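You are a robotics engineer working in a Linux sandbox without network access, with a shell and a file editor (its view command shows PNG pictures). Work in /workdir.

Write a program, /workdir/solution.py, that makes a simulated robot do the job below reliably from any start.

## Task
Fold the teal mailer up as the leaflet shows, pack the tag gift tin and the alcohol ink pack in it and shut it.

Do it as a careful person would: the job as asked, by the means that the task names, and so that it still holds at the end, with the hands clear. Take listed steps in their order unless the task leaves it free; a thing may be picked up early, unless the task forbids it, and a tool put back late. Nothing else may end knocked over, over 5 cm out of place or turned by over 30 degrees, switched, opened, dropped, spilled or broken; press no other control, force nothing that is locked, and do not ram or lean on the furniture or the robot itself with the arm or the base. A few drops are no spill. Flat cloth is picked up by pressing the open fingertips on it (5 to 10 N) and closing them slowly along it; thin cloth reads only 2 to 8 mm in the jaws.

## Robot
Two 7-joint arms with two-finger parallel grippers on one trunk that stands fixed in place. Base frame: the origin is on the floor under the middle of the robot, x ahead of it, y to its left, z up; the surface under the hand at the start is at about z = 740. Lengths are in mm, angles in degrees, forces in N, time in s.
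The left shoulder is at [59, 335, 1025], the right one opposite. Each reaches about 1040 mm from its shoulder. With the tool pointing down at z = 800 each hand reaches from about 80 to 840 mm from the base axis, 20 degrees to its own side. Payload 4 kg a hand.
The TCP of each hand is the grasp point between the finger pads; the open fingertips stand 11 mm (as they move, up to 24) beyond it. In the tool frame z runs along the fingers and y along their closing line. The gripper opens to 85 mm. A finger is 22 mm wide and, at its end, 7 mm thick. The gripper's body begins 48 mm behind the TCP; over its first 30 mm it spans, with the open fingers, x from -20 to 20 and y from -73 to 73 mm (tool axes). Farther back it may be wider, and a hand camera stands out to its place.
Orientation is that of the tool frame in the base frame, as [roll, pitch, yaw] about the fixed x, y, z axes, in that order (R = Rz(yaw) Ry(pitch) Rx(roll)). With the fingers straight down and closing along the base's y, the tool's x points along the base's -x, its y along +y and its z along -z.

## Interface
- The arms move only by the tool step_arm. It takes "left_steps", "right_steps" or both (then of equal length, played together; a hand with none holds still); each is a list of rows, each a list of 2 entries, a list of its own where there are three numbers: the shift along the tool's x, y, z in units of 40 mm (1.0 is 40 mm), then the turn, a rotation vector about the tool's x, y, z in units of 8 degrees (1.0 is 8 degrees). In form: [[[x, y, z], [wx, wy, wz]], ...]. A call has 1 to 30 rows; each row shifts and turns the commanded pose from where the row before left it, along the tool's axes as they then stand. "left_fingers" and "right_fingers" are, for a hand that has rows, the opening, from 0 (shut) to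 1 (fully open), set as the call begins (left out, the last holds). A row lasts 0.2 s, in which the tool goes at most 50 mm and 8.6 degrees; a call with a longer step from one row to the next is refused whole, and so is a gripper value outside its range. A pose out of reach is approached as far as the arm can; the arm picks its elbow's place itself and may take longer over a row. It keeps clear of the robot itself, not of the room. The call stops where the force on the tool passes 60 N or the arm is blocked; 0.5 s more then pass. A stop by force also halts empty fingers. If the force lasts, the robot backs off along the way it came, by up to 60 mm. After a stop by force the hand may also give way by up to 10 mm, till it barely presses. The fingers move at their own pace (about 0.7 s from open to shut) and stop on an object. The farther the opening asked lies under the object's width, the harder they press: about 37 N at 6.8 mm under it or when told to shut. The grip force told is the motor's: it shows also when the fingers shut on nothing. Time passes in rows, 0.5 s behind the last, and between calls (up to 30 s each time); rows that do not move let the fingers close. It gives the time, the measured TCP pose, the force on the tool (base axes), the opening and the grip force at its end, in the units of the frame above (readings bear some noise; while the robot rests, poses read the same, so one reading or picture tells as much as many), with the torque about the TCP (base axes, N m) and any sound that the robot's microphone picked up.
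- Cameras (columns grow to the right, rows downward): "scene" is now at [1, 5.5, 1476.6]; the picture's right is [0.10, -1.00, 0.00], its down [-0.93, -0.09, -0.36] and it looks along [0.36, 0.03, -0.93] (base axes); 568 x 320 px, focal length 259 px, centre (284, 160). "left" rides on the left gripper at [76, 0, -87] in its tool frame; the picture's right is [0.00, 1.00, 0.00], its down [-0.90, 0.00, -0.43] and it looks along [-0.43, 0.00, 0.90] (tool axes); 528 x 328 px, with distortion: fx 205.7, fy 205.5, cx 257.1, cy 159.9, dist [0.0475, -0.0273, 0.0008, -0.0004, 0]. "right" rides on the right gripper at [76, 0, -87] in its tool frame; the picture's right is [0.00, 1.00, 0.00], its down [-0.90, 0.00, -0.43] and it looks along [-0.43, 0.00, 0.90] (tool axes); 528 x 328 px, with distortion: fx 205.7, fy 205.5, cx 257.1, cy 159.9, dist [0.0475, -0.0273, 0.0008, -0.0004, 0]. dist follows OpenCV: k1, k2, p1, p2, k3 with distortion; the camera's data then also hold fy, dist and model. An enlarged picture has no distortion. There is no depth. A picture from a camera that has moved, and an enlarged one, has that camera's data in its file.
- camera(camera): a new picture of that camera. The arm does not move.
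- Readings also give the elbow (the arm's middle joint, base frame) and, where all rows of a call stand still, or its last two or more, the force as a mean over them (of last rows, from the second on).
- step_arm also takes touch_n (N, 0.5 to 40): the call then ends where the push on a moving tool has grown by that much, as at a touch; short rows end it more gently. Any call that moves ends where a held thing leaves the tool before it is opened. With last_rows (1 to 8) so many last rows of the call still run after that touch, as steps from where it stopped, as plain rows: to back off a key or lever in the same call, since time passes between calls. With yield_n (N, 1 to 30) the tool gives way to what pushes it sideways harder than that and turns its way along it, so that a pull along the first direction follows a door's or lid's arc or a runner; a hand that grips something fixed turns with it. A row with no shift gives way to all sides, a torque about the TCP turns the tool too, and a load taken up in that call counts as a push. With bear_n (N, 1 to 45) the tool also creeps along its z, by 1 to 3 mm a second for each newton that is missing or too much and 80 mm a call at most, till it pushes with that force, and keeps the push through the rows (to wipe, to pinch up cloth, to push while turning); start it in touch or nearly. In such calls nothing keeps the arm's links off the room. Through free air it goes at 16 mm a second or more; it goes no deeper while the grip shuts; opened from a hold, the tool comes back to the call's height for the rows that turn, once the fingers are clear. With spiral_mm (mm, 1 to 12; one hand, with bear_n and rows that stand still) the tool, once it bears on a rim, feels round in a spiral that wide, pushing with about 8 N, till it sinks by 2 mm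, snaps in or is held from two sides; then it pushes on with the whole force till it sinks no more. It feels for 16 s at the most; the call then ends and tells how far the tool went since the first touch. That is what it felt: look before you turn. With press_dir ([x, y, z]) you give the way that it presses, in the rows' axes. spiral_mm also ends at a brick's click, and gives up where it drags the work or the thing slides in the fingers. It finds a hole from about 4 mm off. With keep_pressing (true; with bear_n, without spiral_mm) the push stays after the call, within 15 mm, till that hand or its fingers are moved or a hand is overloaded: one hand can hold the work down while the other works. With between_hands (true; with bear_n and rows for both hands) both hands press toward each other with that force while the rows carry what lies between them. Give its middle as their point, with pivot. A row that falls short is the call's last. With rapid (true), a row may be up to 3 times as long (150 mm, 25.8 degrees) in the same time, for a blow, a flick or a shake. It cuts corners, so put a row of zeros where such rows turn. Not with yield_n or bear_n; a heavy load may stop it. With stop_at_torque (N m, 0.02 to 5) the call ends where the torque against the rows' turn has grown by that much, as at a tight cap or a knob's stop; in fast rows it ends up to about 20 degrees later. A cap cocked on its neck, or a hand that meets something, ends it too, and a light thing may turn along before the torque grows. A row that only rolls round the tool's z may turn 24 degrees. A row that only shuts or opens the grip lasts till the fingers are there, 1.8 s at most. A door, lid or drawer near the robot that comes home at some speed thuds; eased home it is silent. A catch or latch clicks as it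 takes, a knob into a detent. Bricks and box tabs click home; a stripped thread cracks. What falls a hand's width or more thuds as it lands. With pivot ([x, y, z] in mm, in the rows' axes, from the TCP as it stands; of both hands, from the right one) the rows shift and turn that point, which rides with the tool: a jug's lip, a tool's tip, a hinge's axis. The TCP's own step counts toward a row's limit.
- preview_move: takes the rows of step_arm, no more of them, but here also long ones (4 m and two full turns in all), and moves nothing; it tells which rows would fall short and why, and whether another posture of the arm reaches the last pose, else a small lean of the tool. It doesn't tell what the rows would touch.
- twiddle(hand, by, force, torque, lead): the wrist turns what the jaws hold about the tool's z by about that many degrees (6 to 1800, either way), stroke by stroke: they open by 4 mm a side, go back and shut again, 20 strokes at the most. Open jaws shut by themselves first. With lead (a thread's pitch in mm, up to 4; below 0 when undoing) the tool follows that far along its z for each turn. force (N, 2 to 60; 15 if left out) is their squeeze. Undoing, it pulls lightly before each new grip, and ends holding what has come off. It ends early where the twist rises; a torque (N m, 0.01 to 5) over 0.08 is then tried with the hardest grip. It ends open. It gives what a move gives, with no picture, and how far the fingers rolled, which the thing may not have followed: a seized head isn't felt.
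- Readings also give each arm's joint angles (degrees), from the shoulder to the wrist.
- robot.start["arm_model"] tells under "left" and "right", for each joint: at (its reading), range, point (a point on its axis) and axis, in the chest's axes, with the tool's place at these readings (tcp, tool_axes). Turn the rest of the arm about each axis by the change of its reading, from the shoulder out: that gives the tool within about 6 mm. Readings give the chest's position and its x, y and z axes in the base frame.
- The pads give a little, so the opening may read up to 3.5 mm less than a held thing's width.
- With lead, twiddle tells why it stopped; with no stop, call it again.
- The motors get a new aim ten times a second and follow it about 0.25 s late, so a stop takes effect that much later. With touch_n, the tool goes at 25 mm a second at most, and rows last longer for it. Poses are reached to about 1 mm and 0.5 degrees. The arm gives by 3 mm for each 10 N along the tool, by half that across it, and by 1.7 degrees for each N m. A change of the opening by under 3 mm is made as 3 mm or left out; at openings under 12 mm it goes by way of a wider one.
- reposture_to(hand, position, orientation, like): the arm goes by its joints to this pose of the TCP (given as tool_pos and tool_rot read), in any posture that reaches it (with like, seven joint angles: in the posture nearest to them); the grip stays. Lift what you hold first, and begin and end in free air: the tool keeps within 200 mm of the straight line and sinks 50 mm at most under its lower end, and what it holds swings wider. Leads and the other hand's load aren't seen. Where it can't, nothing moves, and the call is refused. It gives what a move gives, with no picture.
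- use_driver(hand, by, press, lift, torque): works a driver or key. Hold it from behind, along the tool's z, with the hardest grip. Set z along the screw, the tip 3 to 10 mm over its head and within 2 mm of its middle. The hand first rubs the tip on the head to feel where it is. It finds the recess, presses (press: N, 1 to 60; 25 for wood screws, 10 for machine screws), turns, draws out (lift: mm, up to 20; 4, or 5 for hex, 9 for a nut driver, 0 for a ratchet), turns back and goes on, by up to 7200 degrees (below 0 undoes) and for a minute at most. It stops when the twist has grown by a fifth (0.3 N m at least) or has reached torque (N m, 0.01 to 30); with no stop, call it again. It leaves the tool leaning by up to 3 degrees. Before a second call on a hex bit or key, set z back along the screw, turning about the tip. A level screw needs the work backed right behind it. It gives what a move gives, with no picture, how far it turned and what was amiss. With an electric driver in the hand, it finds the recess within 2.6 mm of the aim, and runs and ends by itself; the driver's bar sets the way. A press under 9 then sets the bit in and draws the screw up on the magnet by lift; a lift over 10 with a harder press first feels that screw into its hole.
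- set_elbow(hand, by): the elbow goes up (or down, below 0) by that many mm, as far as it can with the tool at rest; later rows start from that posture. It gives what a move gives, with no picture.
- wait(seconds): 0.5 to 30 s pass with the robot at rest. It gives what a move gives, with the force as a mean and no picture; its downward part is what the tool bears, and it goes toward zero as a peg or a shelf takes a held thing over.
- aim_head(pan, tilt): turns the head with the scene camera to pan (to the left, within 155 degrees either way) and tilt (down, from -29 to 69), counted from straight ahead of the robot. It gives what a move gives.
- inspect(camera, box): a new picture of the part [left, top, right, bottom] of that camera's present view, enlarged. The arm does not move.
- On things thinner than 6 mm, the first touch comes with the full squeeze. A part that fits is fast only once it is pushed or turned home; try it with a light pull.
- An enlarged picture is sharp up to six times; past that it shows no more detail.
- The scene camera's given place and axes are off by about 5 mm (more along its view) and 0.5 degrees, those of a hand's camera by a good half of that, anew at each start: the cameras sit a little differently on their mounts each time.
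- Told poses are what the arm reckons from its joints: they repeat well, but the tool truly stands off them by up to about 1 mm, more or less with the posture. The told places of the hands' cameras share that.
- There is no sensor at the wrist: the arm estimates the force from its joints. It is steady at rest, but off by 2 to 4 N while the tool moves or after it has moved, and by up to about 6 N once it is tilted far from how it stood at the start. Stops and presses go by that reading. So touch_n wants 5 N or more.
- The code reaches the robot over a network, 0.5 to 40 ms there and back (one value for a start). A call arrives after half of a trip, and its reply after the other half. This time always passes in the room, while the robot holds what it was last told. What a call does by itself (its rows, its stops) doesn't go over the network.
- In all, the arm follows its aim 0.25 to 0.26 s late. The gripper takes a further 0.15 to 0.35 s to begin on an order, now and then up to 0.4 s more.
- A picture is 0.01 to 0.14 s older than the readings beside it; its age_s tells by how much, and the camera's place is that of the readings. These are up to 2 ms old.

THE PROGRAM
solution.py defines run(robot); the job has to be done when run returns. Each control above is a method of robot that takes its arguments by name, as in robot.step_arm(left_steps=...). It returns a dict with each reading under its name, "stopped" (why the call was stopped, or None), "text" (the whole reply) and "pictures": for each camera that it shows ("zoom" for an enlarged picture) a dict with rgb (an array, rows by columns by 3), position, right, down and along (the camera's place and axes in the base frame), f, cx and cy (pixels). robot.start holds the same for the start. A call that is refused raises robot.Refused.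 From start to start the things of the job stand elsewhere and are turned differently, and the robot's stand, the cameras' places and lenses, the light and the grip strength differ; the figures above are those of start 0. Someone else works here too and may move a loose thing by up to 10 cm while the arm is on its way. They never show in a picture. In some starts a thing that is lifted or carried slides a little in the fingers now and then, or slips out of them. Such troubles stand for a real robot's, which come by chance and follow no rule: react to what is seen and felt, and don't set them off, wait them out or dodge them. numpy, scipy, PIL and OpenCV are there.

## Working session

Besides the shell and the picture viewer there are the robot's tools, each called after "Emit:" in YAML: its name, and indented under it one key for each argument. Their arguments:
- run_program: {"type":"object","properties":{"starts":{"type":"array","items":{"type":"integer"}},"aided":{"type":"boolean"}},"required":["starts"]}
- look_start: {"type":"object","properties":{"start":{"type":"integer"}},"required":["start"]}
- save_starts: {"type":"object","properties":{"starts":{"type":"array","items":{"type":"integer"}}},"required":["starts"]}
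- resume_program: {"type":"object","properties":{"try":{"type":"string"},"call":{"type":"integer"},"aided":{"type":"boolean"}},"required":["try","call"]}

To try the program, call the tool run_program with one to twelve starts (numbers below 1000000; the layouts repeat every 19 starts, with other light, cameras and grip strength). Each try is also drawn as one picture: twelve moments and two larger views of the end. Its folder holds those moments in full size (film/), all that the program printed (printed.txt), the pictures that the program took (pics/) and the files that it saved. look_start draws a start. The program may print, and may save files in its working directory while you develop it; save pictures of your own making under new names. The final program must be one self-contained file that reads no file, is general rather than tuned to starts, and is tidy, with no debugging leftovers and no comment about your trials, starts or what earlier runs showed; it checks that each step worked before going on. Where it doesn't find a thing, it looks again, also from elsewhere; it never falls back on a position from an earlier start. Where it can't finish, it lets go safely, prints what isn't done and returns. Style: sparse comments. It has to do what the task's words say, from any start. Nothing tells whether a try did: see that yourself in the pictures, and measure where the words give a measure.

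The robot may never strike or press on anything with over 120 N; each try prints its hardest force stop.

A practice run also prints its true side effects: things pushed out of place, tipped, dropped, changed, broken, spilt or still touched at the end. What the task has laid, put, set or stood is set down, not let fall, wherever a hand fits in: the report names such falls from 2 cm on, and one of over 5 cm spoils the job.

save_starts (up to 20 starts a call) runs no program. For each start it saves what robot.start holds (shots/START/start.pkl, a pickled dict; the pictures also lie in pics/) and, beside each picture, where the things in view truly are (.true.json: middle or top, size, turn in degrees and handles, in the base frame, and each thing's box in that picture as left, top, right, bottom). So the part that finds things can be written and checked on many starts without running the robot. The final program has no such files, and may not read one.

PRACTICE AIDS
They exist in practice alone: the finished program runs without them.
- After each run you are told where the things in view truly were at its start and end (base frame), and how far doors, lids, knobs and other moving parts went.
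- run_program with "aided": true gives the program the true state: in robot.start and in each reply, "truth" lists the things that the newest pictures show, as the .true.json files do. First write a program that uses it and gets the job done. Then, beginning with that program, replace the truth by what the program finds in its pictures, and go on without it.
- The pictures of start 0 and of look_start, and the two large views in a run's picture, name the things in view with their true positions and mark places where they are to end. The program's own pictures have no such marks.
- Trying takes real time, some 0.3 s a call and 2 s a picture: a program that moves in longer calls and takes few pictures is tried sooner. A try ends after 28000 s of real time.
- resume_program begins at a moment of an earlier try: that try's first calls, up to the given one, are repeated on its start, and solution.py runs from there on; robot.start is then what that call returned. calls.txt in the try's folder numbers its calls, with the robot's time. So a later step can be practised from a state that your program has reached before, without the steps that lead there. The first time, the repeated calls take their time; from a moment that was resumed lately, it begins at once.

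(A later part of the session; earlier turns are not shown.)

```bash
cd /workdir; cat dev/job.py
```

```text
HUB = vec(0, 67, 0)
LID_CREASE = vec(0, 57.3, 70.25)


def azimuth(hand, cam):
    """cam is given for the right hand; the left hand gets its mirror image."""
    return cam if hand == "right" else -180 - cam


def lowest(cam, lean):
    R = tool_axes(cam, *lean)
    return vec(-11 * np.clip(30 * R[2, 0], -1, 1), -7 * np.clip(30 * R[2, 1], -1, 1), TIP)


def leading(cam, way):
    """The edge of the shut fingertips that leads when the hand moves the given way."""
    x, y, _ = np.round(way @ tool_axes(cam, 0, 0))
    return vec(11 * x, 7 * y, TIP)


def about_hub(place, yaw):
    return Frame(*(place - (spin(Z, yaw) @ HUB)[:2]), yaw)


def between(frames):
    """Small steps through the frames, turning about the blank's middle."""
    steps = []
    for a, b in zip(frames, frames[1:]):
        ends, turn = np.array([a.world(HUB)[:2], b.world(HUB)[:2]]), b.yaw - a.yaw
        n = 1 + int(max(abs(turn) / 7, np.linalg.norm(ends[1] - ends[0]) / 18))
        steps += [about_hub(vec(1 - s, s) @ ends, a.yaw + s * turn) for s in np.linspace(0, 1, n + 1)[1:]]
    return steps


class Job:
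    def __init__(self, robot):
        self.robot, self.arms = robot, Arms(robot)
        self.mounts = {camera: np.zeros(6) for camera in ("scene", *HANDS)}
        self.mailer = Mailer()
        self.ink = Item("alcohol ink pack", (74, 55, 28), pink=(0, 0.3))
        self.tin = Item("tag gift tin", (117, 57, 17), pink=(0.35, 1))
        self.box = self.overview = self.table = self.first_place = self.work_place = self.turning_place = None

    # Looking

    def view(self, camera):
        if camera != "zoom":
            reply = self.robot.camera(camera=camera)
            note(reply)  #D
            return View(reply["pictures"][camera], self.mounts[camera])
        marks, (rows, columns) = self.mailer.marks(self.overview), self.overview.size
        box = np.clip([*marks.min(0) - 14, *marks.max(0) + 14], 0, [columns, rows] * 2)
        reply = self.robot.inspect(camera="scene", box=[int(k) for k in box])
        note(reply)  #D
        return View(reply["pictures"]["zoom"], self.mounts["scene"])

    def locate(self, cameras=("zoom", *HANDS), scans=None):
        """Updates the mailer's place and creases. scans gives the range of creases that have moved far."""
        mailer, known = self.mailer, dict(self.mailer.values)
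        doubt = dict.fromkeys(list(mailer.panels)[1:], 3) | dict(x=6, y=6, yaw=3)
        for attempt in range(2):
            views = [self.view(camera) for camera in cameras]
            for name, (low, high) in (scans or {}).items():
                mailer.scan(views, name, np.arange(low, high + 1, 3))
            share = mailer.fit(views, doubt)
            compare(self, views, share, known)  #D
            if share > 0.6:
                self.box = mailer.frame
                return
            mailer.values.update(known)
            if not attempt:
                mailer.search(self.view("scene"), known["yaw"] + np.arange(-48, 49, 4), 160)
        raise Stuck("the mailer is not seen where and how it should be")

    def angle(self, hand, name, low, high):
        self.locate([hand], {name: (low, high)})
        return self.mailer.values[name]

    def survey(self):
        """Finds the blank, calibrates the cameras on it and chooses where to work."""
        self.robot.aim_head(pan=0, tilt=60)
        views = []
        for cams in ((-90, -90), (0, -180)):
            self.stand_by(*cams)
            views += [self.view(hand) for hand in HANDS]
        self.overview = scene = self.view("scene")
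        self.mailer.values.update(x=450.0, y=0.0)
        self.mailer.search(scene, np.arange(-270, 90, 5), 300)
        doubt = dict(x=20, y=20, yaw=8)
        if self.mailer.fit([scene], doubt) < 0.5:
            raise Stuck("the blank is not in sight")
        views.append(self.view("zoom"))
        share = self.mailer.fit(views, doubt, list(self.mounts.values()), (20, 12, 8, 5, 3, 3))
        compare(self, views, share, {}); log('  mounts', *self.mounts.values())  #D
        if share < 0.7:
            raise Stuck("the cameras do not agree on the blank")
        self.box = self.mailer.frame

        x, y = GRID[:, 0, 0], GRID[0, :, 1]
        light = scene.plan(scene.brightness)[:, abs(y) < 400]
        edge = x[1:-1][(np.median(light[2:] - light[:-2], 1) > 0.2) & (x[1:-1] < 500)].max(initial=150)
        bare = scene.plan(scene.wood | (cv2.dilate(self.mailer.silhouette(scene), np.ones((5, 5))) > 0)) > 0.5
        _, labels = cv2.connectedComponents((~bare[:, abs(y) < 300]).astype("u1"))
        back = x[np.isin(labels, labels[-1][labels[-1] > 0]).any(1)].min(initial=x[-1])
        sides = y[bare[x > edge + 20][0]]
        self.table = (edge < GRID[..., 0]) & (GRID[..., 0] < back) & (max(sides[0], -640) < y) & (y < min(sides[-1], 640))
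        self.turning_place = vec(min(back - 280, max(edge + 190, 450)), 0)
        self.first_place = Frame(min(back - 312, max(edge + 105, 420)), 0, -90)
        self.work_place = Frame(max(edge + 155, min(back - 200, 470)), 0, -90)
        log('  table', edge, back, sides[[0, -1]], 'places', self.turning_place, self.first_place.o, self.work_place.o)  #D

    def find(self, item):
        for reach in (0, 90, -90):
            if reach:
                self.arms.go({h: self.arms.aim[h] + vec(reach, 0, 0, 0, 0, 0) * (1 if reach > 0 else 2) for h in HANDS})
            if any(item.spot(self.view(camera), self.table, self.mailer) for camera in ("scene", *HANDS)):
                return
        raise Stuck(f"the {item.name} is not in sight")

    # Moving

    def go(self, hand, poses, grip=None, **options):
        return self.arms.go({hand: poses}, None if grip is None else {hand: grip}, **options)

    def shifted(self, hand, by):
        return self.arms.aim[hand] + np.r_[self.box.R @ by, 0, 0, 0]

    def force(self, hand):
        return self.arms.force(hand) @ self.box.R

    def lag(self, hand):
        return (self.arms.measured(hand) - self.arms.aim[hand])[:3] @ self.box.R

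    def rise(self, hand, z):
        if self.arms.aim[hand][2] < TABLE + TIP + z:
            self.go(hand, self.shifted(hand, Z * (TABLE + TIP + z - self.arms.aim[hand][2])))

    def park(self, **cams):
        """Takes hands up and out to their own sides and turns them there."""
        ways, goals = {}, {}
        for hand, cam in cams.items():
            now = self.arms.aim[hand]
            goal = goals[hand] = vec(440, -SIDE[hand] * 270, TABLE + 270, cam - 90, 0, 0)
            ways[hand] = [np.r_[now[:2], max(now[2], TABLE + 150), now[3:]], np.r_[goal[:3], now[3:]]]
            if self.arms.last[hand + "_joint angles"][5] > 0:
                ways[hand][1][4:] = 0
        self.arms.go(ways, dict.fromkeys(cams, 0), speed=45)
        for hand in cams:
            if self.arms.tangled(hand):
                joints(self.arms, hand)  #D
                self.arms.reposture(hand, goals[hand])
        self.arms.go(goals)

    def stand_by(self, left=-90, right=-90):
        self.park(left=left, right=right)

    def hold(self, hand, place, cam, lean, force, height=110):
        """Pins the card to the table with the shut fingers."""
        p, point = vec(*place, CARD), lowest(cam, lean)
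        up = -tool_axes(0, *lean)[:, 2]
        for _ in range(3):
            before = self.box.world(p)
            self.go(hand, self.box.pose(p + height * up, cam, lean, point), 0)
            self.locate(("zoom", hand))
            if np.linalg.norm(self.box.world(p) - before) < 8:
                break
        self.go(hand, self.box.pose(p + 8 * up, cam, lean, point))
        tare = self.force(hand)
        self.go(hand, self.box.pose(p - 4 * Z, cam, lean, point), speed=5)
        for _ in range(3):
            miss = self.force(hand) - tare - force
            if np.abs(miss).max() > 2.5:
                self.go(hand, self.shifted(hand, np.clip(miss / (2.6, 2.6, 3.5), -4, 4)), speed=4)
        show(self.arms, self.box, 'hold', [hand])  #D

    def let_go(self, hand, height=110):
        up = -tool_axes(*self.arms.aim[hand][3:])[:, 2]
        self.go(hand, [self.arms.aim[hand] + np.r_[h * up, 0, 0, 0] for h in (14, height)])

    def at_edge(self, crease, out, length, angle, cam, lean=(0, 0), over=0):
        """The pose that meets a flap's edge at that angle, the fingertips reaching past it by over."""
        along, inner = out * cos(angle) + Z * sin(angle), Z * cos(angle) - out * sin(angle)
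        down = tool_axes(cam, *lean)[:, 2]
        p = crease + length * along - HALF * inner + over * (down if down @ inner < 0 else -along)
        return self.box.pose(p, cam, lean, leading(cam, -out))

    def pry(self, hand, name, enough, crease, out, length, cam, push, top, rows, sag=0):
        """Lifts a flap by the friction of the fingertips against its edge, till it stays up by enough degrees."""
        normal = tool_axes(cam, 0, 0)[:, 0]
        normal *= np.sign(normal @ out)

        def at(angle, depth, dz=0):
            shift = self.box.R @ (-depth * spin(np.cross(out, Z), angle) @ normal + dz * Z)
            return self.at_edge(crease, out, length, angle, cam) + np.r_[shift, 0, 0, 0]

        for _ in range(6):
            self.go(hand, [at(0, -5, 50), at(0, -5, 5)], 0)
            tare = self.force(hand)
            self.go(hand, at(0, -5, -2), speed=3)
            dz = self.arms.measured(hand)[2] - at(0, 0)[2]
            self.go(hand, at(0, 3, dz - 0.6), speed=3)
            felt = (self.force(hand) - tare) @ normal
            depth = 3 + np.clip((push - felt) / 1.8, -2, 7)
            log('  pry %s dz %.1f felt %.1f lag %.1f depth %.1f' % (name, dz, felt, self.lag(hand) @ normal, depth))  #D
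            arc = [at(a, depth + sag * min(a / 25, 1), dz) for a in np.linspace(0, top, rows + 1)]
            self.go(hand, [at(0, depth, dz - 0.6), *arc], speed=40)
            self.go(hand, at(top, -14), speed=12)
            if self.angle(hand, name, 0, top) > enough:
                return
        raise Stuck(f"the {name} panel does not come up")

    # Carrying

    def hand_for(self, item):
        return "left" if item.frame.o[1] > self.box.o[1] else "right"

    def pick(self, hand, item, cam):
        """Grips the item across its width, the hand turned as near to the azimuth cam as may be."""
        width, height = item.size[1:]

        def at(z):
            return vec(*item.frame.o[:2], TABLE + z + tip_length(width), cam + wrap(item.values["yaw"] - cam, 180), 0, 0)

        for _ in range(4):
            before = at(105)
            self.go(hand, before, 85)
            if not item.spot(self.view(hand), self.table, self.mailer):
                raise Stuck(f"the {item.name} is not where it was")
            compare_item(item)  #D
            if np.linalg.norm(at(105)[:2] - before[:2]) < 15:
                break
        self.go(hand, [at(90), at(height + 8)])
        if not self.go(hand, at(item.grip_height), speed=15, touch_n=12):
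            raise Stuck(f"the fingers came down on the {item.name}")
        self.go(hand, [], width - 8, rest=5)
        self.check_grip(hand, item)
        self.arms.holding = True

    def check_grip(self, hand, item):
        log('  grip', self.arms.opening(hand), self.arms.last[hand + '_grip_force'])  #D
        if abs(self.arms.opening(hand) - item.size[1]) > 4.5:
            raise Stuck(f"the {item.name} is not held")

    def set_down(self, hand, item, at, floor, opening):
        """Lowers the item along at(height of its underside) till it rests, and opens the fingers."""
        self.go(hand, at(floor + 10), speed=20)
        self.check_grip(hand, item)
        for z in np.arange(floor + 1, floor - 12, -3):
            self.go(hand, at(z), speed=4, rest=2)
            show(self.arms, self.box, 'down %.0f' % z, [hand])  #D
            if self.lag(hand)[2] > 1.7:
                break
        self.arms.holding = False
        self.go(hand, [], opening, rest=3)

    def clear_table(self):
        """Sets the items aside where they lie in the way of the blank or the hands."""
        self.stand_by(0, -180)
        self.locate()
        frames = [self.box, *between([*self.route(self.first_place), self.work_place])]
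        rims = [*self.mailer.rims]
        swept = [f.world(rim) for f in frames for rim in rims]
        swept.append(self.work_place.world(np.c_[rectangle(-285, 285, -75, 50), np.zeros(4)]))
        free = cv2.distanceTransform(1 - paint(GRID.shape[:2], map(cells, swept)), cv2.DIST_L2, 5) * CELL
        inland = cv2.distanceTransform(self.table.astype("u1"), cv2.DIST_L2, 5) * CELL
        for item in (self.ink, self.tin):
            self.find(item)
            corners = np.vstack(item.outlines(self.overview))
            log('  room for', item.name, View.sample(free, cells(corners)).min())  #D
            if View.sample(free, cells(corners)).min() > 14:
                continue
            hand, half = self.hand_for(item), item.size[1] / 2
            spots = GRID[(cv2.erode(free, np.ones((item.size[0] // CELL, 1))) > half + 25) & (inland > 65) & (GRID[..., 0] < 600)]
            if not len(spots):
                raise Stuck(f"there is no room for the {item.name}")
            spot = spots[np.argmin(np.linalg.norm(spots - item.frame.o, axis=1))]
            cam = azimuth(hand, -180) - 90
            self.pick(hand, item, cam)
            cam += wrap(-cam, 180) if self.arms.aim[hand][3] < cam else 180 + wrap(-cam, 180)

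            def at(z):
                return vec(*spot[:2], TABLE + z + item.grip_height + tip_length(item.size[1]), cam, 0, 0)

            log('  spot', spot, cam, self.arms.aim[hand][3])  #D
            self.go(hand, [self.shifted(hand, 10 * Z), at(10)], speed=20)
            self.set_down(hand, item, at, 0, 75)
            self.stand_by(0, -180)

    # Sliding the blank

    def route(self, goal):
        yaw = goal.yaw + wrap(self.box.yaw - goal.yaw)
        return [Frame(*self.box.o[:2], yaw), about_hub(self.turning_place, yaw), about_hub(self.turning_place, goal.yaw), goal]

    def shove(self, route, seat, start, cam, flip=0):
        """Cages the blank between two fingertips that slide on the table, and takes it along the route."""
        def poses(frame, place, z):
            frame, poses = Frame(*frame.o[:2], frame.yaw + flip), {}
            for hand, s in SIDE.items():
                p = vec(s * place[0], place[1] * cos(flip), z[hand])
                home = vec(59, -335 * s, TABLE) - frame.world(p * (1, 1, 0))
                far = np.linalg.norm(home)
                lean = (home / far * np.clip((far - 690) / 5.5, 0, 26) - s * 8 * abs(cos(frame.yaw)) * Y) @ frame.R
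                heel = abs(tool_axes(azimuth(hand, cam), *lean[:2])[2, :2]) @ (11, 7)
                poses[hand] = frame.pose(p + heel * Z, azimuth(hand, cam), lean[:2])
            return poses

        def move(*stages, **options):
            self.arms.go({h: [s[h] for s in stages] for h in HANDS}, dict.fromkeys(HANDS, 0), **options)

        move(poses(route[0], start, dict.fromkeys(HANDS, 90)))
< truncated lines 314-374 >
...(vec(u, 56.5, HALF), Y, length, a, -90, (9, lean))

        self.go("right", [lift(20, 190), lift(6, 175), lift(6)], speed=15)
        self.go("right", [lift(a) for a in np.linspace(6, 30, 6)[1:]], speed=25)
        if self.angle("right", "back", 0, 45) < 18:
            raise Stuck("the back wall slipped off the finger")
        self.go("right", [lift(a) for a in (*np.linspace(30, 74, 6)[1:], *np.linspace(74, 22, 6))], speed=25)
        self.mailer.values["back"] = 35.0
        self.let_go("left", 120)
        self.locate(("zoom", "left"), {"back": (15, 60)})
        self.hold("left", (-195, -10), -90, (-15, 0), (0, 0, 20))
        self.go("right", [lift(a) for a in np.linspace(22, 108, 11)[1:]], speed=25)
        self.go("right", [bend(a) for a in (*np.linspace(108, 132, 5), *np.linspace(134, 155, 11))], speed=15, rest=4)
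        angles(self.arms, self.box, 'over', ['right'], ['right'])  #D
        self.robot.wait(seconds=10)
        self.go("right", [*map(bend, np.linspace(150, 108, 8)), *map(lift, (100, 90, 78)), lift(78, 190)], speed=25)
        self.go("right", self.box.pose((190, 150, 170), -90))
        self.let_go("left", 130)
        self.stand_by()
        self.mailer.values["back"] = 90.0
        self.locate(scans={"back": (60, 120), "lid": (-15, 45)})
        self.expect("back", 76, 104)

    def expect(self, name, low, high):
        if not low < self.mailer.values[name] < high:
            raise Stuck(f"the {name} panel stands at {self.mailer.values[name]:.0f} degrees")

    def fold_front(self):
        self.hold("left", (0, 25), -90, (-26, 0), (0, 4, 24))
        self.pry("right", "front", 8, vec(24, -56.5, HALF), -Y, 68.5, -90, 12, 42, 6)

        def at(a, length=68.5):
            lean = np.interp(a, [14, 90], [0, 22]), np.interp(a, [14, 40, 90], [-12, -20, 0])
            return self.at_edge(vec(64, -56.5, HALF), -Y, length, a, -90, lean, np.interp(a, [14, 30], [9, 12]))

        self.go("right", [at(25, 85), at(14, 80), at(14)], speed=15)
        self.go("right", [at(a) for a in np.linspace(14, 154, 16)], speed=20)
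        angles(self.arms, self.box, 'over', ['right'], ['right'])  #D
        self.robot.wait(seconds=8)
        self.go("right", [at(a) for a in np.linspace(150, 70, 10)], speed=20)
        self.rise("right", 130)
        self.let_go("left", 130)
        self.stand_by(0, -180)
        self.locate(scans={"front": (0, 120)})
        self.expect("front", 74, 106)

    def fold_ears(self, hand):
        s, other = SIDE[hand], OTHER[hand]
        cam = azimuth(hand, -180)
        self.hold(other, (-s * 200, -5), azimuth(other, -180), (-s * 12, 0), (0, 0, 15))
        for back, rake, reach, z, top in ((1, 41, 36, 21, 145), (-1, 0, 38, 38, 148)):
            def at(a, off=0):
                turn = spin(X, -back) @ spin(Z, -s * back * a)
                turned, *lean = tool_angles(turn @ tool_axes(cam, s * rake, 0), cam - s * back * a)
                p = vec(s * 89.8, back * 56.5, HALF) + turn @ vec(s * reach, 0, z)
                return self.box.pose(p, turned, lean, (0, 0, TIP + off))

            name = f"{hand} {'back' if back > 0 else 'front'} ear"
            self.go(hand, [at(-15, 110), at(-15, 50)], 45)
            self.go(hand, at(-15), speed=20)
            self.go(hand, [], 0, rest=3)
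            self.check_pinch(hand, name)
            self.go(hand, [at(a) for a in np.linspace(-15, top, 23)[1:]])
            angles(self.arms, self.box, 'over', [hand], [hand]); joints(self.arms, hand)  #D
            self.robot.wait(seconds=4)
            self.go(hand, [at(a) for a in np.linspace(135, 90, 7)])
            self.go(hand, [], 24, rest=2)
            self.go(hand, at(90, 90))
            self.mailer.values[name] = 88.0
            if back > 0:
                self.go(hand, self.shifted(hand, 125 * Z))
                joints(self.arms, hand)  #D
                if not self.arms.reposture(hand, self.box.pose((s * 200, -70, 230), cam)):
                    self.park(**{hand: cam})
        self.let_go(other, 130)
        self.stand_by(0, -180)
        self.locate()

    def check_pinch(self, hand, name):
        log('  pinch', name, self.arms.opening(hand))  #D
        if not 0.8 < self.arms.opening(hand) < 7:
            raise Stuck(f"the {name} is not between the fingers")

    def fold_side(self, hand):
        s, other = SIDE[hand], OTHER[hand]
        cam, out = azimuth(hand, -360), s * X
        self.park(**{hand: cam, other: -90})
        self.hold(other, (-s * 20, -4), -90, (-s * 6, 0), (-s * 3, 0, 24), 130)
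        top, foot = vec(s * 165.7, -14, HALF), vec(s * 93.3, -14, HALF)
        self.pry(hand, hand + " inner", 8, top, out, 68.8, cam, 10, 55, 7)

        def inner(a, length=68.8):
            lean = s * np.interp(a, [14, 100, 170], [8, 8, 20]), 0
            over = np.interp(a, [14, 30, 100, 170], [9, 12, 14, 26])
            return self.at_edge(top + Z * np.interp(a, [90, 180], [0, 4]), out, length, a, cam, lean, over)

        self.go(hand, [inner(25, 85), inner(12, 80), inner(12)], speed=15)
        self.go(hand, [inner(a) for a in np.linspace(12, 180, 16)[1:]], speed=20)
        angles(self.arms, self.box, 180, [hand], [hand])  #D
        self.robot.wait(seconds=5)
        self.go(hand, [inner(a) for a in np.linspace(170, 70, 8)], speed=20)
        self.mailer.values.update({hand + " top": 55.0, hand + " inner": 55.0})
        self.locate((hand, "zoom"), {hand + " inner": (-45, 90)})
        self.pry(hand, hand + " wall", 15, foot, out, 77, cam, 8, 50, 7)

        def outer(a, gap=0):
            ridge = foot + max((spin(-s * Y, a) @ vec(s * r, 0, z) for r, z in ((76, 0), (69.1, -HALF))), key=lambda p: s * p[0])
            return self.box.pose(ridge + gap * out - 12 * Z, cam, (s * np.interp(a, [45, 90], [0, 12]), 0), leading(cam, -out))

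        self.go(hand, [outer(35, 20), outer(15, 8)], speed=20)
        self.go(hand, [outer(a) for a in np.linspace(15, 88, 9)], speed=20)
        self.robot.wait(seconds=3)
        self.go(hand, [outer(75), outer(60), outer(45), outer(40, 25)], speed=20)
        self.angle(hand, hand + " wall", 20, 75)
        self.roll(hand)

    def roll(self, hand):
        """One hand carries the side wall upright and presses it down, the other sweeps its inner half home."""
        s, other = SIDE[hand], OTHER[hand]

        def ridge(a, off):
            p = vec(s * 93.3, -18, HALF) + spin(-s * Y, a) @ vec(s * (77 + off), 0, -1)
            return self.box.pose(p, azimuth(hand, -360), (s * np.interp(a, [46, 90], [30, 1]), -2))

        def sweep(a, r=54):
            p = vec(s * 88, -5, 74) + spin(-s * Y, a) @ vec(-s * r, 0, HALF)
            return self.box.pose(p, -90, (-s * np.interp(a, [55, 85], [42, 48]), 0), leading(-90, s * X))

        self.go(hand, [ridge(47, 24), ridge(47, 6)], 0)
        self.go(hand, ridge(47, -4), speed=4)
        self.go(hand, [ridge(a, -4) for a in (60, 70, 80, 90)], speed=10)
        self.go(hand, ridge(90.5, -8), speed=4)
        angles(self.arms, self.box, 'press', [hand], [hand])  #D
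        self.go(other, [self.shifted(other, 24 * Z), self.box.pose((-s * 25, -6, 90), -90, (-s * 15, 0)), sweep(-25, 70), sweep(-8)])
        self.go(other, [sweep(a) for a in np.linspace(0, 76, 9)], speed=10)
        clicks = 0
        for home in (94, 96, 98):
            self.arms.go({other: sweep(home), hand: ridge(93, -9)}, speed=4, rest=2)
            angles(self.arms, self.box, home, [hand], HANDS)  #D
            for off in (-13, -17, -21, -25):
                clicks += self.arms.last["text"].count("click")
                if clicks < 2:
                    self.arms.go({other: sweep(home + 1), hand: ridge(94, off)}, speed=3, rest=2)
                    show(self.arms, self.box, off)  #D
            clicks += self.arms.last["text"].count("click")
            if clicks >= 2:
                break
        self.go(other, [sweep(70), sweep(30)], speed=10)
        self.go(hand, ridge(94, -26), speed=4, rest=2)
        self.go(hand, [self.shifted(hand, Z * z) for z in (25, 90)], speed=15)
        self.go(other, self.box.pose((-s * 40, -20, 150), -90, (-s * 20, 0)))
        self.stand_by()
        self.mailer.values.update({f"{hand} {name}": 90.0 for name in ("wall", "top", "inner", "front ear", "back ear")})
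        self.locate(scans={hand + " wall": (30, 90)})
        self.expect(hand + " wall", 84, 96)

    # Packing and shutting

    def pack(self, item):
        self.find(item)
        hand = self.hand_for(item)
        if item is self.ink:
            cam, lean, v, floor, opening = -90, (0, 0), 2, CARD, 66
        else:
            cam, lean, v, floor, opening = azimuth(hand, -180), (0, -4), -5, CARD + self.ink.size[2], 62
        self.pick(hand, item, cam - 90)

        def at(z, v=v):
            return self.box.pose((0, v, z + item.grip_height), cam, lean, (0, 0, tip_length(item.size[1])))

        self.go(hand, self.shifted(hand, 85 * Z), speed=15)
        self.go(hand, [at(88, -40), at(85)], speed=25)
        self.set_down(hand, item, at, floor, opening)
        self.go(hand, [at(85), at(110, -40)], speed=15)
        self.stand_by(0, -180)
        self.locate()

    def fold_wings(self):
        """Turns both wings in, tips them into the box with the lid, and creases the tuck over the front wall."""
        def wing(hand, a, lid, rake, off=0):
            s, cam = SIDE[hand], azimuth(hand, -180)
            tip, turn = spin(X, lid), spin(Z, -s * a)
            turned, *lean = tool_angles(tip @ turn @ tool_axes(cam, s * rake, 0), cam - s * a)
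            return self.box.pose(LID_CREASE + tip @ (s * 82 * X + turn @ vec(s * 43, 0, 70)), turned, lean, (0, 0, TIP + off))

        def both(*stages, **options):
            self.arms.go({h: [wing(h, *stage) for stage in stages] for h in HANDS}, **options)

        def pinch():
            self.arms.go({}, dict.fromkeys(HANDS, 0), rest=4)
            for hand in HANDS:
                self.check_pinch(hand, hand + " wing")

        def behind(lid, gap=0):
            p = vec(np.interp(lid, [35, 60], [-50, -25]), HALF + gap, np.interp(lid, [35, 65, 88], [150, 165, 181]))
            return self.box.pose(LID_CREASE + spin(X, lid) @ p, -90, (-5, 0), (11, 0, TIP))

        def over_rim(a):
            p = vec(-25, -57.85, 70.25) + spin(X, 90 + a) @ vec(0, CARD, 43 - a / 9)
            return self.box.pose(p, -90, (-5, 0), (-11, 0, TIP))

        self.arms.go({h: self.box.pose((SIDE[h] * 230, 40, 200), azimuth(h, -180)) for h in HANDS}, dict.fromkeys(HANDS, 30))
        both((0, 0, 5, 50))
        both((0, 0, 5), speed=15)
        pinch()
        both(*((a, 0, 5) for a in np.linspace(0, 95, 9)[1:]))
        self.arms.go({}, dict.fromkeys(HANDS, 13), rest=3)
        both((95, 0, -7))
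        pinch()
        both(*((95 - a / 15, a, -7) for a in np.linspace(0, 34, 7)[1:]))
        angles(self.arms, self.box, 34, ['scene'], HANDS); joints(self.arms, 'left'); joints(self.arms, 'right')  #D
        self.go("left", [], 16, rest=3)
        self.go("left", wing("left", 93, 34, -7, 70))
        self.go("left", [self.box.pose((-170, -20, 260), 45), self.box.pose((-170, 0, 260), -90)], 0)
        self.go("left", [self.box.pose((-50, 20, 250), -90), behind(28, 10), behind(34)])
        self.go("right", [], 16, rest=3)
        self.go("right", wing("right", 93, 34, -7, 70))
        self.go("right", self.box.pose((180, -10, 200), -360), 0)
        self.go("right", [self.box.pose((u, -5, z), -360, (5, 0)) for u, z in ((105, 150), (98.7, 80))])
        self.go("right", self.box.pose((98, -5, 62.6), -360, (5, 0)), speed=5)
        self.go("left", [behind(a) for a in np.linspace(35, 89, 9)[1:]], speed=15)
        angles(self.arms, self.box, 89, ['scene'], HANDS)  #D
        self.go("left", [over_rim(a) for a in np.linspace(0, 52, 8)], speed=3)
        angles(self.arms, self.box, 52, ['scene'], HANDS)  #D
        self.robot.wait(seconds=3)
        self.go("left", [over_rim(40), self.box.pose((-25, -126, 62), -90, (-5, 0)), self.box.pose((0, -150, 80), -90)], speed=15)
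        self.let_go("right", 50)
        self.mailer.values.update({"left wing": 88.0, "right wing": 88.0, "lid": 75.0, "tuck": 25.0})

    def shut(self):
        """One hand backs the box and then presses the lid, the other guides the tuck's edge in through the notch."""
        def backing(v, z):
            return self.box.pose((5, v, z), -360, (14, 15), leading(-360, -Y))

        def guide(v, z):
            return self.box.pose((0, v, z), -90, (-12, 0), (-11, 0, TIP))

        def on_lid(a, gap=0):
            return self.box.pose(LID_CREASE + spin(X, a) @ vec(10, HALF + gap, 50), -360, (14, 20), (0, 0, TIP + 4))

        self.locate(scans={"lid": (50, 89), "tuck": (0, 60)})
        self.go("right", [self.box.pose((90, 90, 130), -360, (0, 15)), backing(75, 110), backing(66, 58)])
        self.go("right", backing(58, 58), speed=5)
        self.go("left", guide(-122, 54), speed=15)
        self.go("left", [guide(-100, 54), guide(-66, 74), guide(-49, 74)], speed=8)
        angles(self.arms, self.box, 'in', ['scene'], HANDS)  #D
        self.go("left", guide(-49, 55), speed=4)
        self.go("right", [backing(70, 100), on_lid(30, 15), on_lid(40)], speed=15)
        self.go("right", [on_lid(a) for a in (50, 58, 66, 74)], speed=6)
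        angles(self.arms, self.box, 74, ['scene'], HANDS)  #D
        self.go("left", [guide(-54, 76), guide(-90, 110), self.box.pose((-150, -90, 160), -90)], speed=15)
        self.go("right", [on_lid(a) for a in (84, 92, 97)], speed=6)
        angles(self.arms, self.box, 97, ['scene'], HANDS)  #D
        self.robot.wait(seconds=4)
        self.go("right", on_lid(50, 40), speed=10)
        self.stand_by()
        self.mailer.values.update(lid=90.0, tuck=90.0)
        self.locate(scans={"lid": (60, 90), "tuck": (0, 90)})
        self.expect("lid", 86, 96)


def run(robot):
    job = Job(robot)
    steps = [
        ("finding the blank", job.survey),
        ("clearing the table", job.clear_table),
        ("turning the blank", job.turn),
        ("the back wall", job.fold_back),
        ("moving the blank", job.advance),
        ("the front wall", job.fold_front),
        ("the right ears", lambda: job.fold_ears("right")),
        ("the left ears", lambda: job.fold_ears("left")),
        ("the right side", lambda: job.fold_side("right")),
        ("the left side", lambda: job.fold_side("left")),
        ("packing the alcohol ink pack", lambda: job.pack(job.ink)),
        ("packing the tag gift tin", lambda: job.pack(job.tin)),
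        ("the wings", job.fold_wings),
        ("shutting the lid", job.shut),
    ]
    steps = pick_steps(job, steps)  #D
    for k, (name, step) in enumerate(steps):
        try:
            begin(job, name)  #D
            step()
        except Stuck as trouble:
            log('STUCK', trouble)  #D
            print(f"Not done: {', '.join(name for name, _ in steps[k:])} ({trouble}).")
            return
    begin(job, 'end')  #D
```

```bash
cd /workdir; cat dev/see.py
```

```text
CARD = 2.7
HALF = CARD / 2
CELL = 4
GRID = np.mgrid[100:1000:CELL, -720:721:CELL, TABLE:TABLE + 1][..., 0].transpose(1, 2, 0)


def rectangle(u0, u1, v0, v1):
    return [(u0, v0), (u1, v0), (u1, v1), (u0, v1)]


def paint(size, polygons):
    mask = np.zeros(size, "u1")
    for polygon in polygons:
        cv2.fillPoly(mask, [np.round(polygon * 8).astype("i4")], 1, shift=3)
    return mask


def cells(points):
    """Columns and rows of places in the table's grid."""
    return (points - GRID[0, 0])[..., 1::-1] / CELL


def mailer_panels():
    """name: (parent, a point of the crease, the direction away from it, outline), all on the flat blank."""
    corner = [(57 + 20 * cos(a), 277 + 20 * sin(a)) for a in (0, 30, 60, 90)]
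    notch = [(10 * cos(a), -125 + 10 * sin(a)) for a in (180, 135, 90, 45, 0)]
    panels = {
        "base": (None, (0, 0), Y, rectangle(-93.3, 93.3, -56.5, 56.5)),
        "front": ("base", (0, -56.5), -Y, [(89.8, -125), (89.8, -56.5), (-89.8, -56.5), (-89.8, -125), *notch]),
        "back": ("base", (0, 56.5), Y, rectangle(-89.8, 89.8, 56.5, 125.4)),
        "lid": ("back", (0, 125.4), Y, rectangle(-82, 82, 125.4, 235.2)),
        "tuck": ("lid", (0, 235.2), Y, [(-77, 235.2), (77, 235.2), *corner, *[(-u, v) for u, v in corner[::-1]]]),
    }
    ear = np.array([(89.8, 59), (141, 59), (141, 108), (117, 121), (89.8, 122.5)])
    for hand, s in SIDE.items():
        for name, parent, u, outline in (
                ("front ear", "front", 89.8, ear * (1, -1)),
                ("back ear", "back", 89.8, ear),
                ("wing", "lid", 82, [(82, 127), (100, 131), (120, 146), (141, 172), (141, 206.5), (82, 228)]),
                ("wall", "base", 93.3, rectangle(93.3, 162.4, -57.5, 57.5)),
                ("top", hand + " wall", 162.4, rectangle(162.4, 169.1, -55, 55)),
                ("inner", hand + " top", 169.1, [(169.1, -53.5), (234.5, -51), (234.5, 51), (169.1, 53.5)])):
            panels[f"{hand} {name}"] = (parent, (s * u, 0), s * X, np.multiply(outline, (s, 1)))
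    return panels


class View:
    """A picture with its camera. The mount's error (mm, degrees, in camera axes) is shared by that camera's views."""

    def __init__(self, picture, mount):
        self.picture, self.mount = picture, mount
        self.size = picture["rgb"].shape[:2]
        r, g, b = np.moveaxis(picture["rgb"].astype("f4") + 4, -1, 0)
        yellow, red = np.log((r + g) / (2 * b)), np.log(r / g)
        warm = (yellow > 0.35) & (red > 0) & (r > 50)
        wood_yellow, wood_red = (np.median(c[warm]) if warm.any() else 0.5 for c in (yellow, red))
        yellow = cv2.GaussianBlur(yellow / wood_yellow - 1, (0, 0), 0.6)
        red = cv2.GaussianBlur(red - wood_red, (0, 0), 0.6)
        self.wood = (yellow > -0.35) & (abs(red) < 0.17) & (r > 35)
        self.teal = (red < -0.42) & (g > 18)
        self.pink = (red > 0.2) & (r > 50)
        self.strange = np.minimum(np.hypot(yellow, 2 * red), 0.8)
        self.green, self.brightness = g - r, np.log(r)

    def camera(self):
        axes = np.array([self.picture[k] for k in ("right", "down", "along")])
        return self.picture["position"] + self.mount[:3] @ axes, spin(self.mount[3:], 1) @ axes

    def project(self, points):
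        position, axes = self.camera()
        p = (points - position) @ axes.T
        x, y = np.moveaxis(np.clip(p[..., :2] / np.maximum(p[..., 2:], 1), -9, 9), -1, 0)
        k1, k2, p1, p2, k3 = self.picture.get("dist", np.zeros(5))
        r = np.minimum(x * x + y * y, 2.6)
        g = 1 + r * (k1 + r * (k2 + r * k3))
        x, y = x * g + 2 * p1 * x * y + p2 * (r + 2 * x * x), y * g + p1 * (r + 2 * y * y) + 2 * p2 * x * y
        f, fy = self.picture["f"], self.picture.get("fy", self.picture["f"])
        return np.stack([self.picture["cx"] + f * x, self.picture["cy"] + fy * y], -1) - 0.5

    def plan(self, layer, z=0):
        """The layer as it falls on the table's grid."""
        return self.sample(layer, self.project(GRID + Z * z))

    @staticmethod
    def sample(layer, pixels):
        where = pixels.astype("f4").reshape(len(pixels), -1, 2)
        return cv2.remap(layer.astype("f4"), where, None, cv2.INTER_LINEAR).reshape(pixels.shape[:-1])


class Shape:
    """Flat plates whose outline is fitted to pictures. Its values are x, y, yaw and any angles."""

    def __init__(self, outlines, half, values):
        self.values, self.half = values, half
        self.rims = []
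        for outline in outlines:
            corners = np.array(outline, float)
            corners = corners[::1 if cv2.contourArea(corners.astype("f4"), True) > 0 else -1]
            sides = zip(corners, np.roll(corners, -1, 0))
            rim = np.vstack([np.linspace(a, b, int(np.hypot(*(b - a)) / 5) + 1, endpoint=False) for a, b in sides])
            self.rims.append(np.c_[rim, np.zeros(len(rim))])

    @property
    def frame(self):
        return Frame(*(self.values[k] for k in ("x", "y", "yaw")))

    def outlines(self, view):
        """The rims of the faces that the camera looks at, in the base frame."""
        eye = view.camera()[0]
        return [rim @ R.T + t + R[:, 2] * self.half * np.sign((eye - t) @ R[:, 2]) for rim, (R, t) in zip(self.rims, self.plates())]

    def silhouette(self, view):
        return paint(view.size, [view.project(o) for o in self.outlines(view)])

    def marks(self, view):
        """The middles of all the rims' pieces, in pixels."""
        return view.project(np.vstack([(o + np.roll(o, -1, 0)) / 2 for o in self.outlines(view)]))

    def edges(self, view, reach):
        """Which marks found the thing's edge within reach pixels, their outward normals, the edge's place, and how many were in sight."""
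        rims = [view.project(o) for o in self.outlines(view)]
        steps = np.vstack([(np.roll(p, -1, 0) - p) * np.sign(cv2.contourArea(p.astype("f4"), True)) for p in rims])
        normals = steps[:, ::-1] * (1, -1) / (np.hypot(*steps.T)[:, None] + 1e-6)
        marks, mask = self.marks(view), paint(view.size, rims)
        rim = (view.sample(1 - mask, marks + 2.5 * normals) > 0.99) & (view.sample(mask, marks - 2.5 * normals) > 0.99)
        offsets = np.arange(-reach - 3, reach + 4)
        probes = marks[:, None] + offsets[:, None] * normals[:, None]
        inside, contrast = (view.sample(layer, probes) for layer in self.layers(view))
        inside, wood = inside > 0.5, view.sample(view.wood, probes) > 0.5
        drop = inside[:, 1:-5] & inside[:, 3:-3] & ~inside[:, 4:-2] & wood[:, 6:]
        at = np.argmin(np.where(drop, abs(offsets[3:-3] + 0.5), 99), 1)
        window = at[:, None] + np.arange(1, 6)
        fall = np.maximum(np.take_along_axis(-np.diff(contrast), window, 1), 1e-6) ** 2
        place = (fall * (offsets[window] + 0.5)).sum(1) / fall.sum(1)
        found = rim & drop.any(1)
        in_sight = rim & (inside | wood)[:, [reach, reach + 6]].all(1)
        return found, normals[found], (marks + place[:, None] * normals)[found], in_sight.sum()

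    def fit(self, views, doubt, mounts=(), reaches=(12, 8, 5, 3, 3)):
        """Adjusts the values named in doubt (their spreads) and the given mounts. Returns the share of the outline that fits."""
        slots = [(self.values, k, self.values[k], s) for k, s in doubt.items()]
        slots += [(m, i, 0, 4 if i < 3 else 0.4) for m in mounts for i in range(6)]
        prior, spread = np.array([s[2:] for s in slots], float).T
        for reach in reaches:
            edges = [self.edges(v, reach) for v in views]

            def misfit():
                return np.concatenate([((self.marks(v)[e[0]] - e[2]) * e[1]).sum(1) for v, e in zip(views, edges)])

            miss, columns = misfit(), []
            for holder, key, *_ in slots:
                holder[key] += 0.01
                columns.append((misfit() - miss) / 0.01)
                holder[key] -= 0.01
            J, step = np.array(columns).T, np.zeros(len(slots))
            strayed = np.array([holder[key] for holder, key, *_ in slots]) - prior
            for scale in (reach, reach / 2, reach / 4, reach / 5):
                w = 0.5 / (1 + ((miss + J @ step) / scale) ** 2) ** 2
                step = -np.linalg.solve(J.T @ (J * w[:, None]) + np.diag(spread ** -2), J.T @ (w * miss) + strayed / spread ** 2)
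            for (holder, key, *_), change in zip(slots, step):
                holder[key] += change
        return (abs(miss + J @ step) < 1.5).sum() / (sum(e[3] for e in edges) + 10)

    def evidence(self, view):
        return self.layers(view)[0].astype("f4") - view.wood

    def scan(self, views, name, trials):
        """Sets one value to the trial at which the silhouette covers the thing best."""
        evidence, scores = [self.evidence(v) for v in views], []
        for self.values[name] in trials:
            scores.append(sum((e * self.silhouette(v)).sum() for v, e in zip(views, evidence)))
        self.values[name] = float(trials[np.argmax(scores)])

    def search(self, view, yaws, reach):
        """Finds the thing within reach of where it was, by its silhouette cast on the table. Returns the match."""
        m = int(self.radius / CELL)
        n = m + int(reach / CELL)
        centre, eye, best = self.frame.o, view.camera()[0], (-np.inf,)
        evidence = view.sample(self.evidence(view), view.project(np.mgrid[-n:n + 1, -n:n + 1, :1][..., 0].T * CELL + centre))
        for self.values["yaw"] in yaws:
            casts = [eye + (o - eye) * (eye[2] - TABLE) / (eye[2] - o[:, 2:]) for o in self.outlines(view)]
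            template = paint((2 * m + 1, 2 * m + 1), [(c - centre)[:, :2] / CELL + m for c in casts])
            _, score, _, place = cv2.minMaxLoc(cv2.matchTemplate(evidence, template.astype("f4"), cv2.TM_CCORR))
            best = max(best, (score, self.values["yaw"], *(centre[:2] + (np.array(place) + m - n) * CELL)))
        self.values.update(zip(("yaw", "x", "y"), map(float, best[1:])))
        return best[0]


class Mailer(Shape):
    radius = 330

    def __init__(self):
        self.panels = mailer_panels()
        super().__init__([p[3] for p in self.panels.values()], HALF, dict.fromkeys(self.panels, 0.0) | dict(x=450.0, y=0.0, yaw=-90.0))

    def plates(self):
        frame = self.frame
        plates = {None: (frame.R, frame.world(HALF * Z))}
        for name, (parent, point, out, _) in self.panels.items():
            (R, t), turn, p = plates[parent], spin((out[1], -out[0], 0), self.values[name]), vec(*point, 0)
            plates[name] = R @ turn, t + R @ (p - turn @ p)
        return list(plates.values())[1:]

    def layers(self, view):
        return view.teal, view.green


class Item(Shape):
    radius = 130

    def __init__(self, name, size, pink):
        self.name, self.size, self.pink = name, size, pink
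        self.grip_height = 0.36 * size[2]
        sizes = [np.roll(size, -k) / 2 for k in range(3) for _ in range(2)]
        super().__init__([rectangle(-a, a, -b, b) for a, b, _ in sizes], 0, dict(x=450.0, y=0.0, yaw=0.0, z=0.0))

    def plates(self):
        frame = self.frame
        axes = [np.roll(frame.R, -k, 1) for k in range(3)]
        middle = frame.world(Z * (self.values["z"] + self.size[2] / 2))
        return [(R, middle + s * R[:, 2] * self.size[k - 1] / 2) for k, R in enumerate(axes) for s in (1, -1)]

    def layers(self, view):
        return ~view.wood, view.strange

    def spot(self, view, table, mailer):
        """Looks for a patch of this thing's size and colour that lies on its own on the table."""
        height = self.size[2] / 2
        bare = view.wood | (cv2.dilate(mailer.silhouette(view), np.ones((5, 5))) > 0)
        patches = cv2.morphologyEx((view.plan(bare, height) < 0.5).astype("u1"), cv2.MORPH_OPEN, np.ones((3, 3)))
        count, labels, stats, _ = cv2.connectedComponentsWithStats(patches)
        pink, options = view.plan(view.pink, height), []
        for k in range(1, count):
            share, patch = stats[k, cv2.CC_STAT_AREA] * CELL ** 2 / (self.size[0] * self.size[1]), labels == k
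            if 0.6 < share < 2.4 and table[patch].mean() > 0.7 and self.pink[0] <= pink[patch].mean() <= self.pink[1]:
                options.append((abs(np.log(share / 1.3)), *GRID[patch].mean(0)[:2]))
        if not options:
            return False
        self.values.update(zip("xy", min(options)[1:]), z=0.0)
        self.search(view, np.arange(0, 180, 6), 20)
        return self.fit([view], dict(x=10, y=10, yaw=8), reaches=(5, 3, 3)) > 0.45
```

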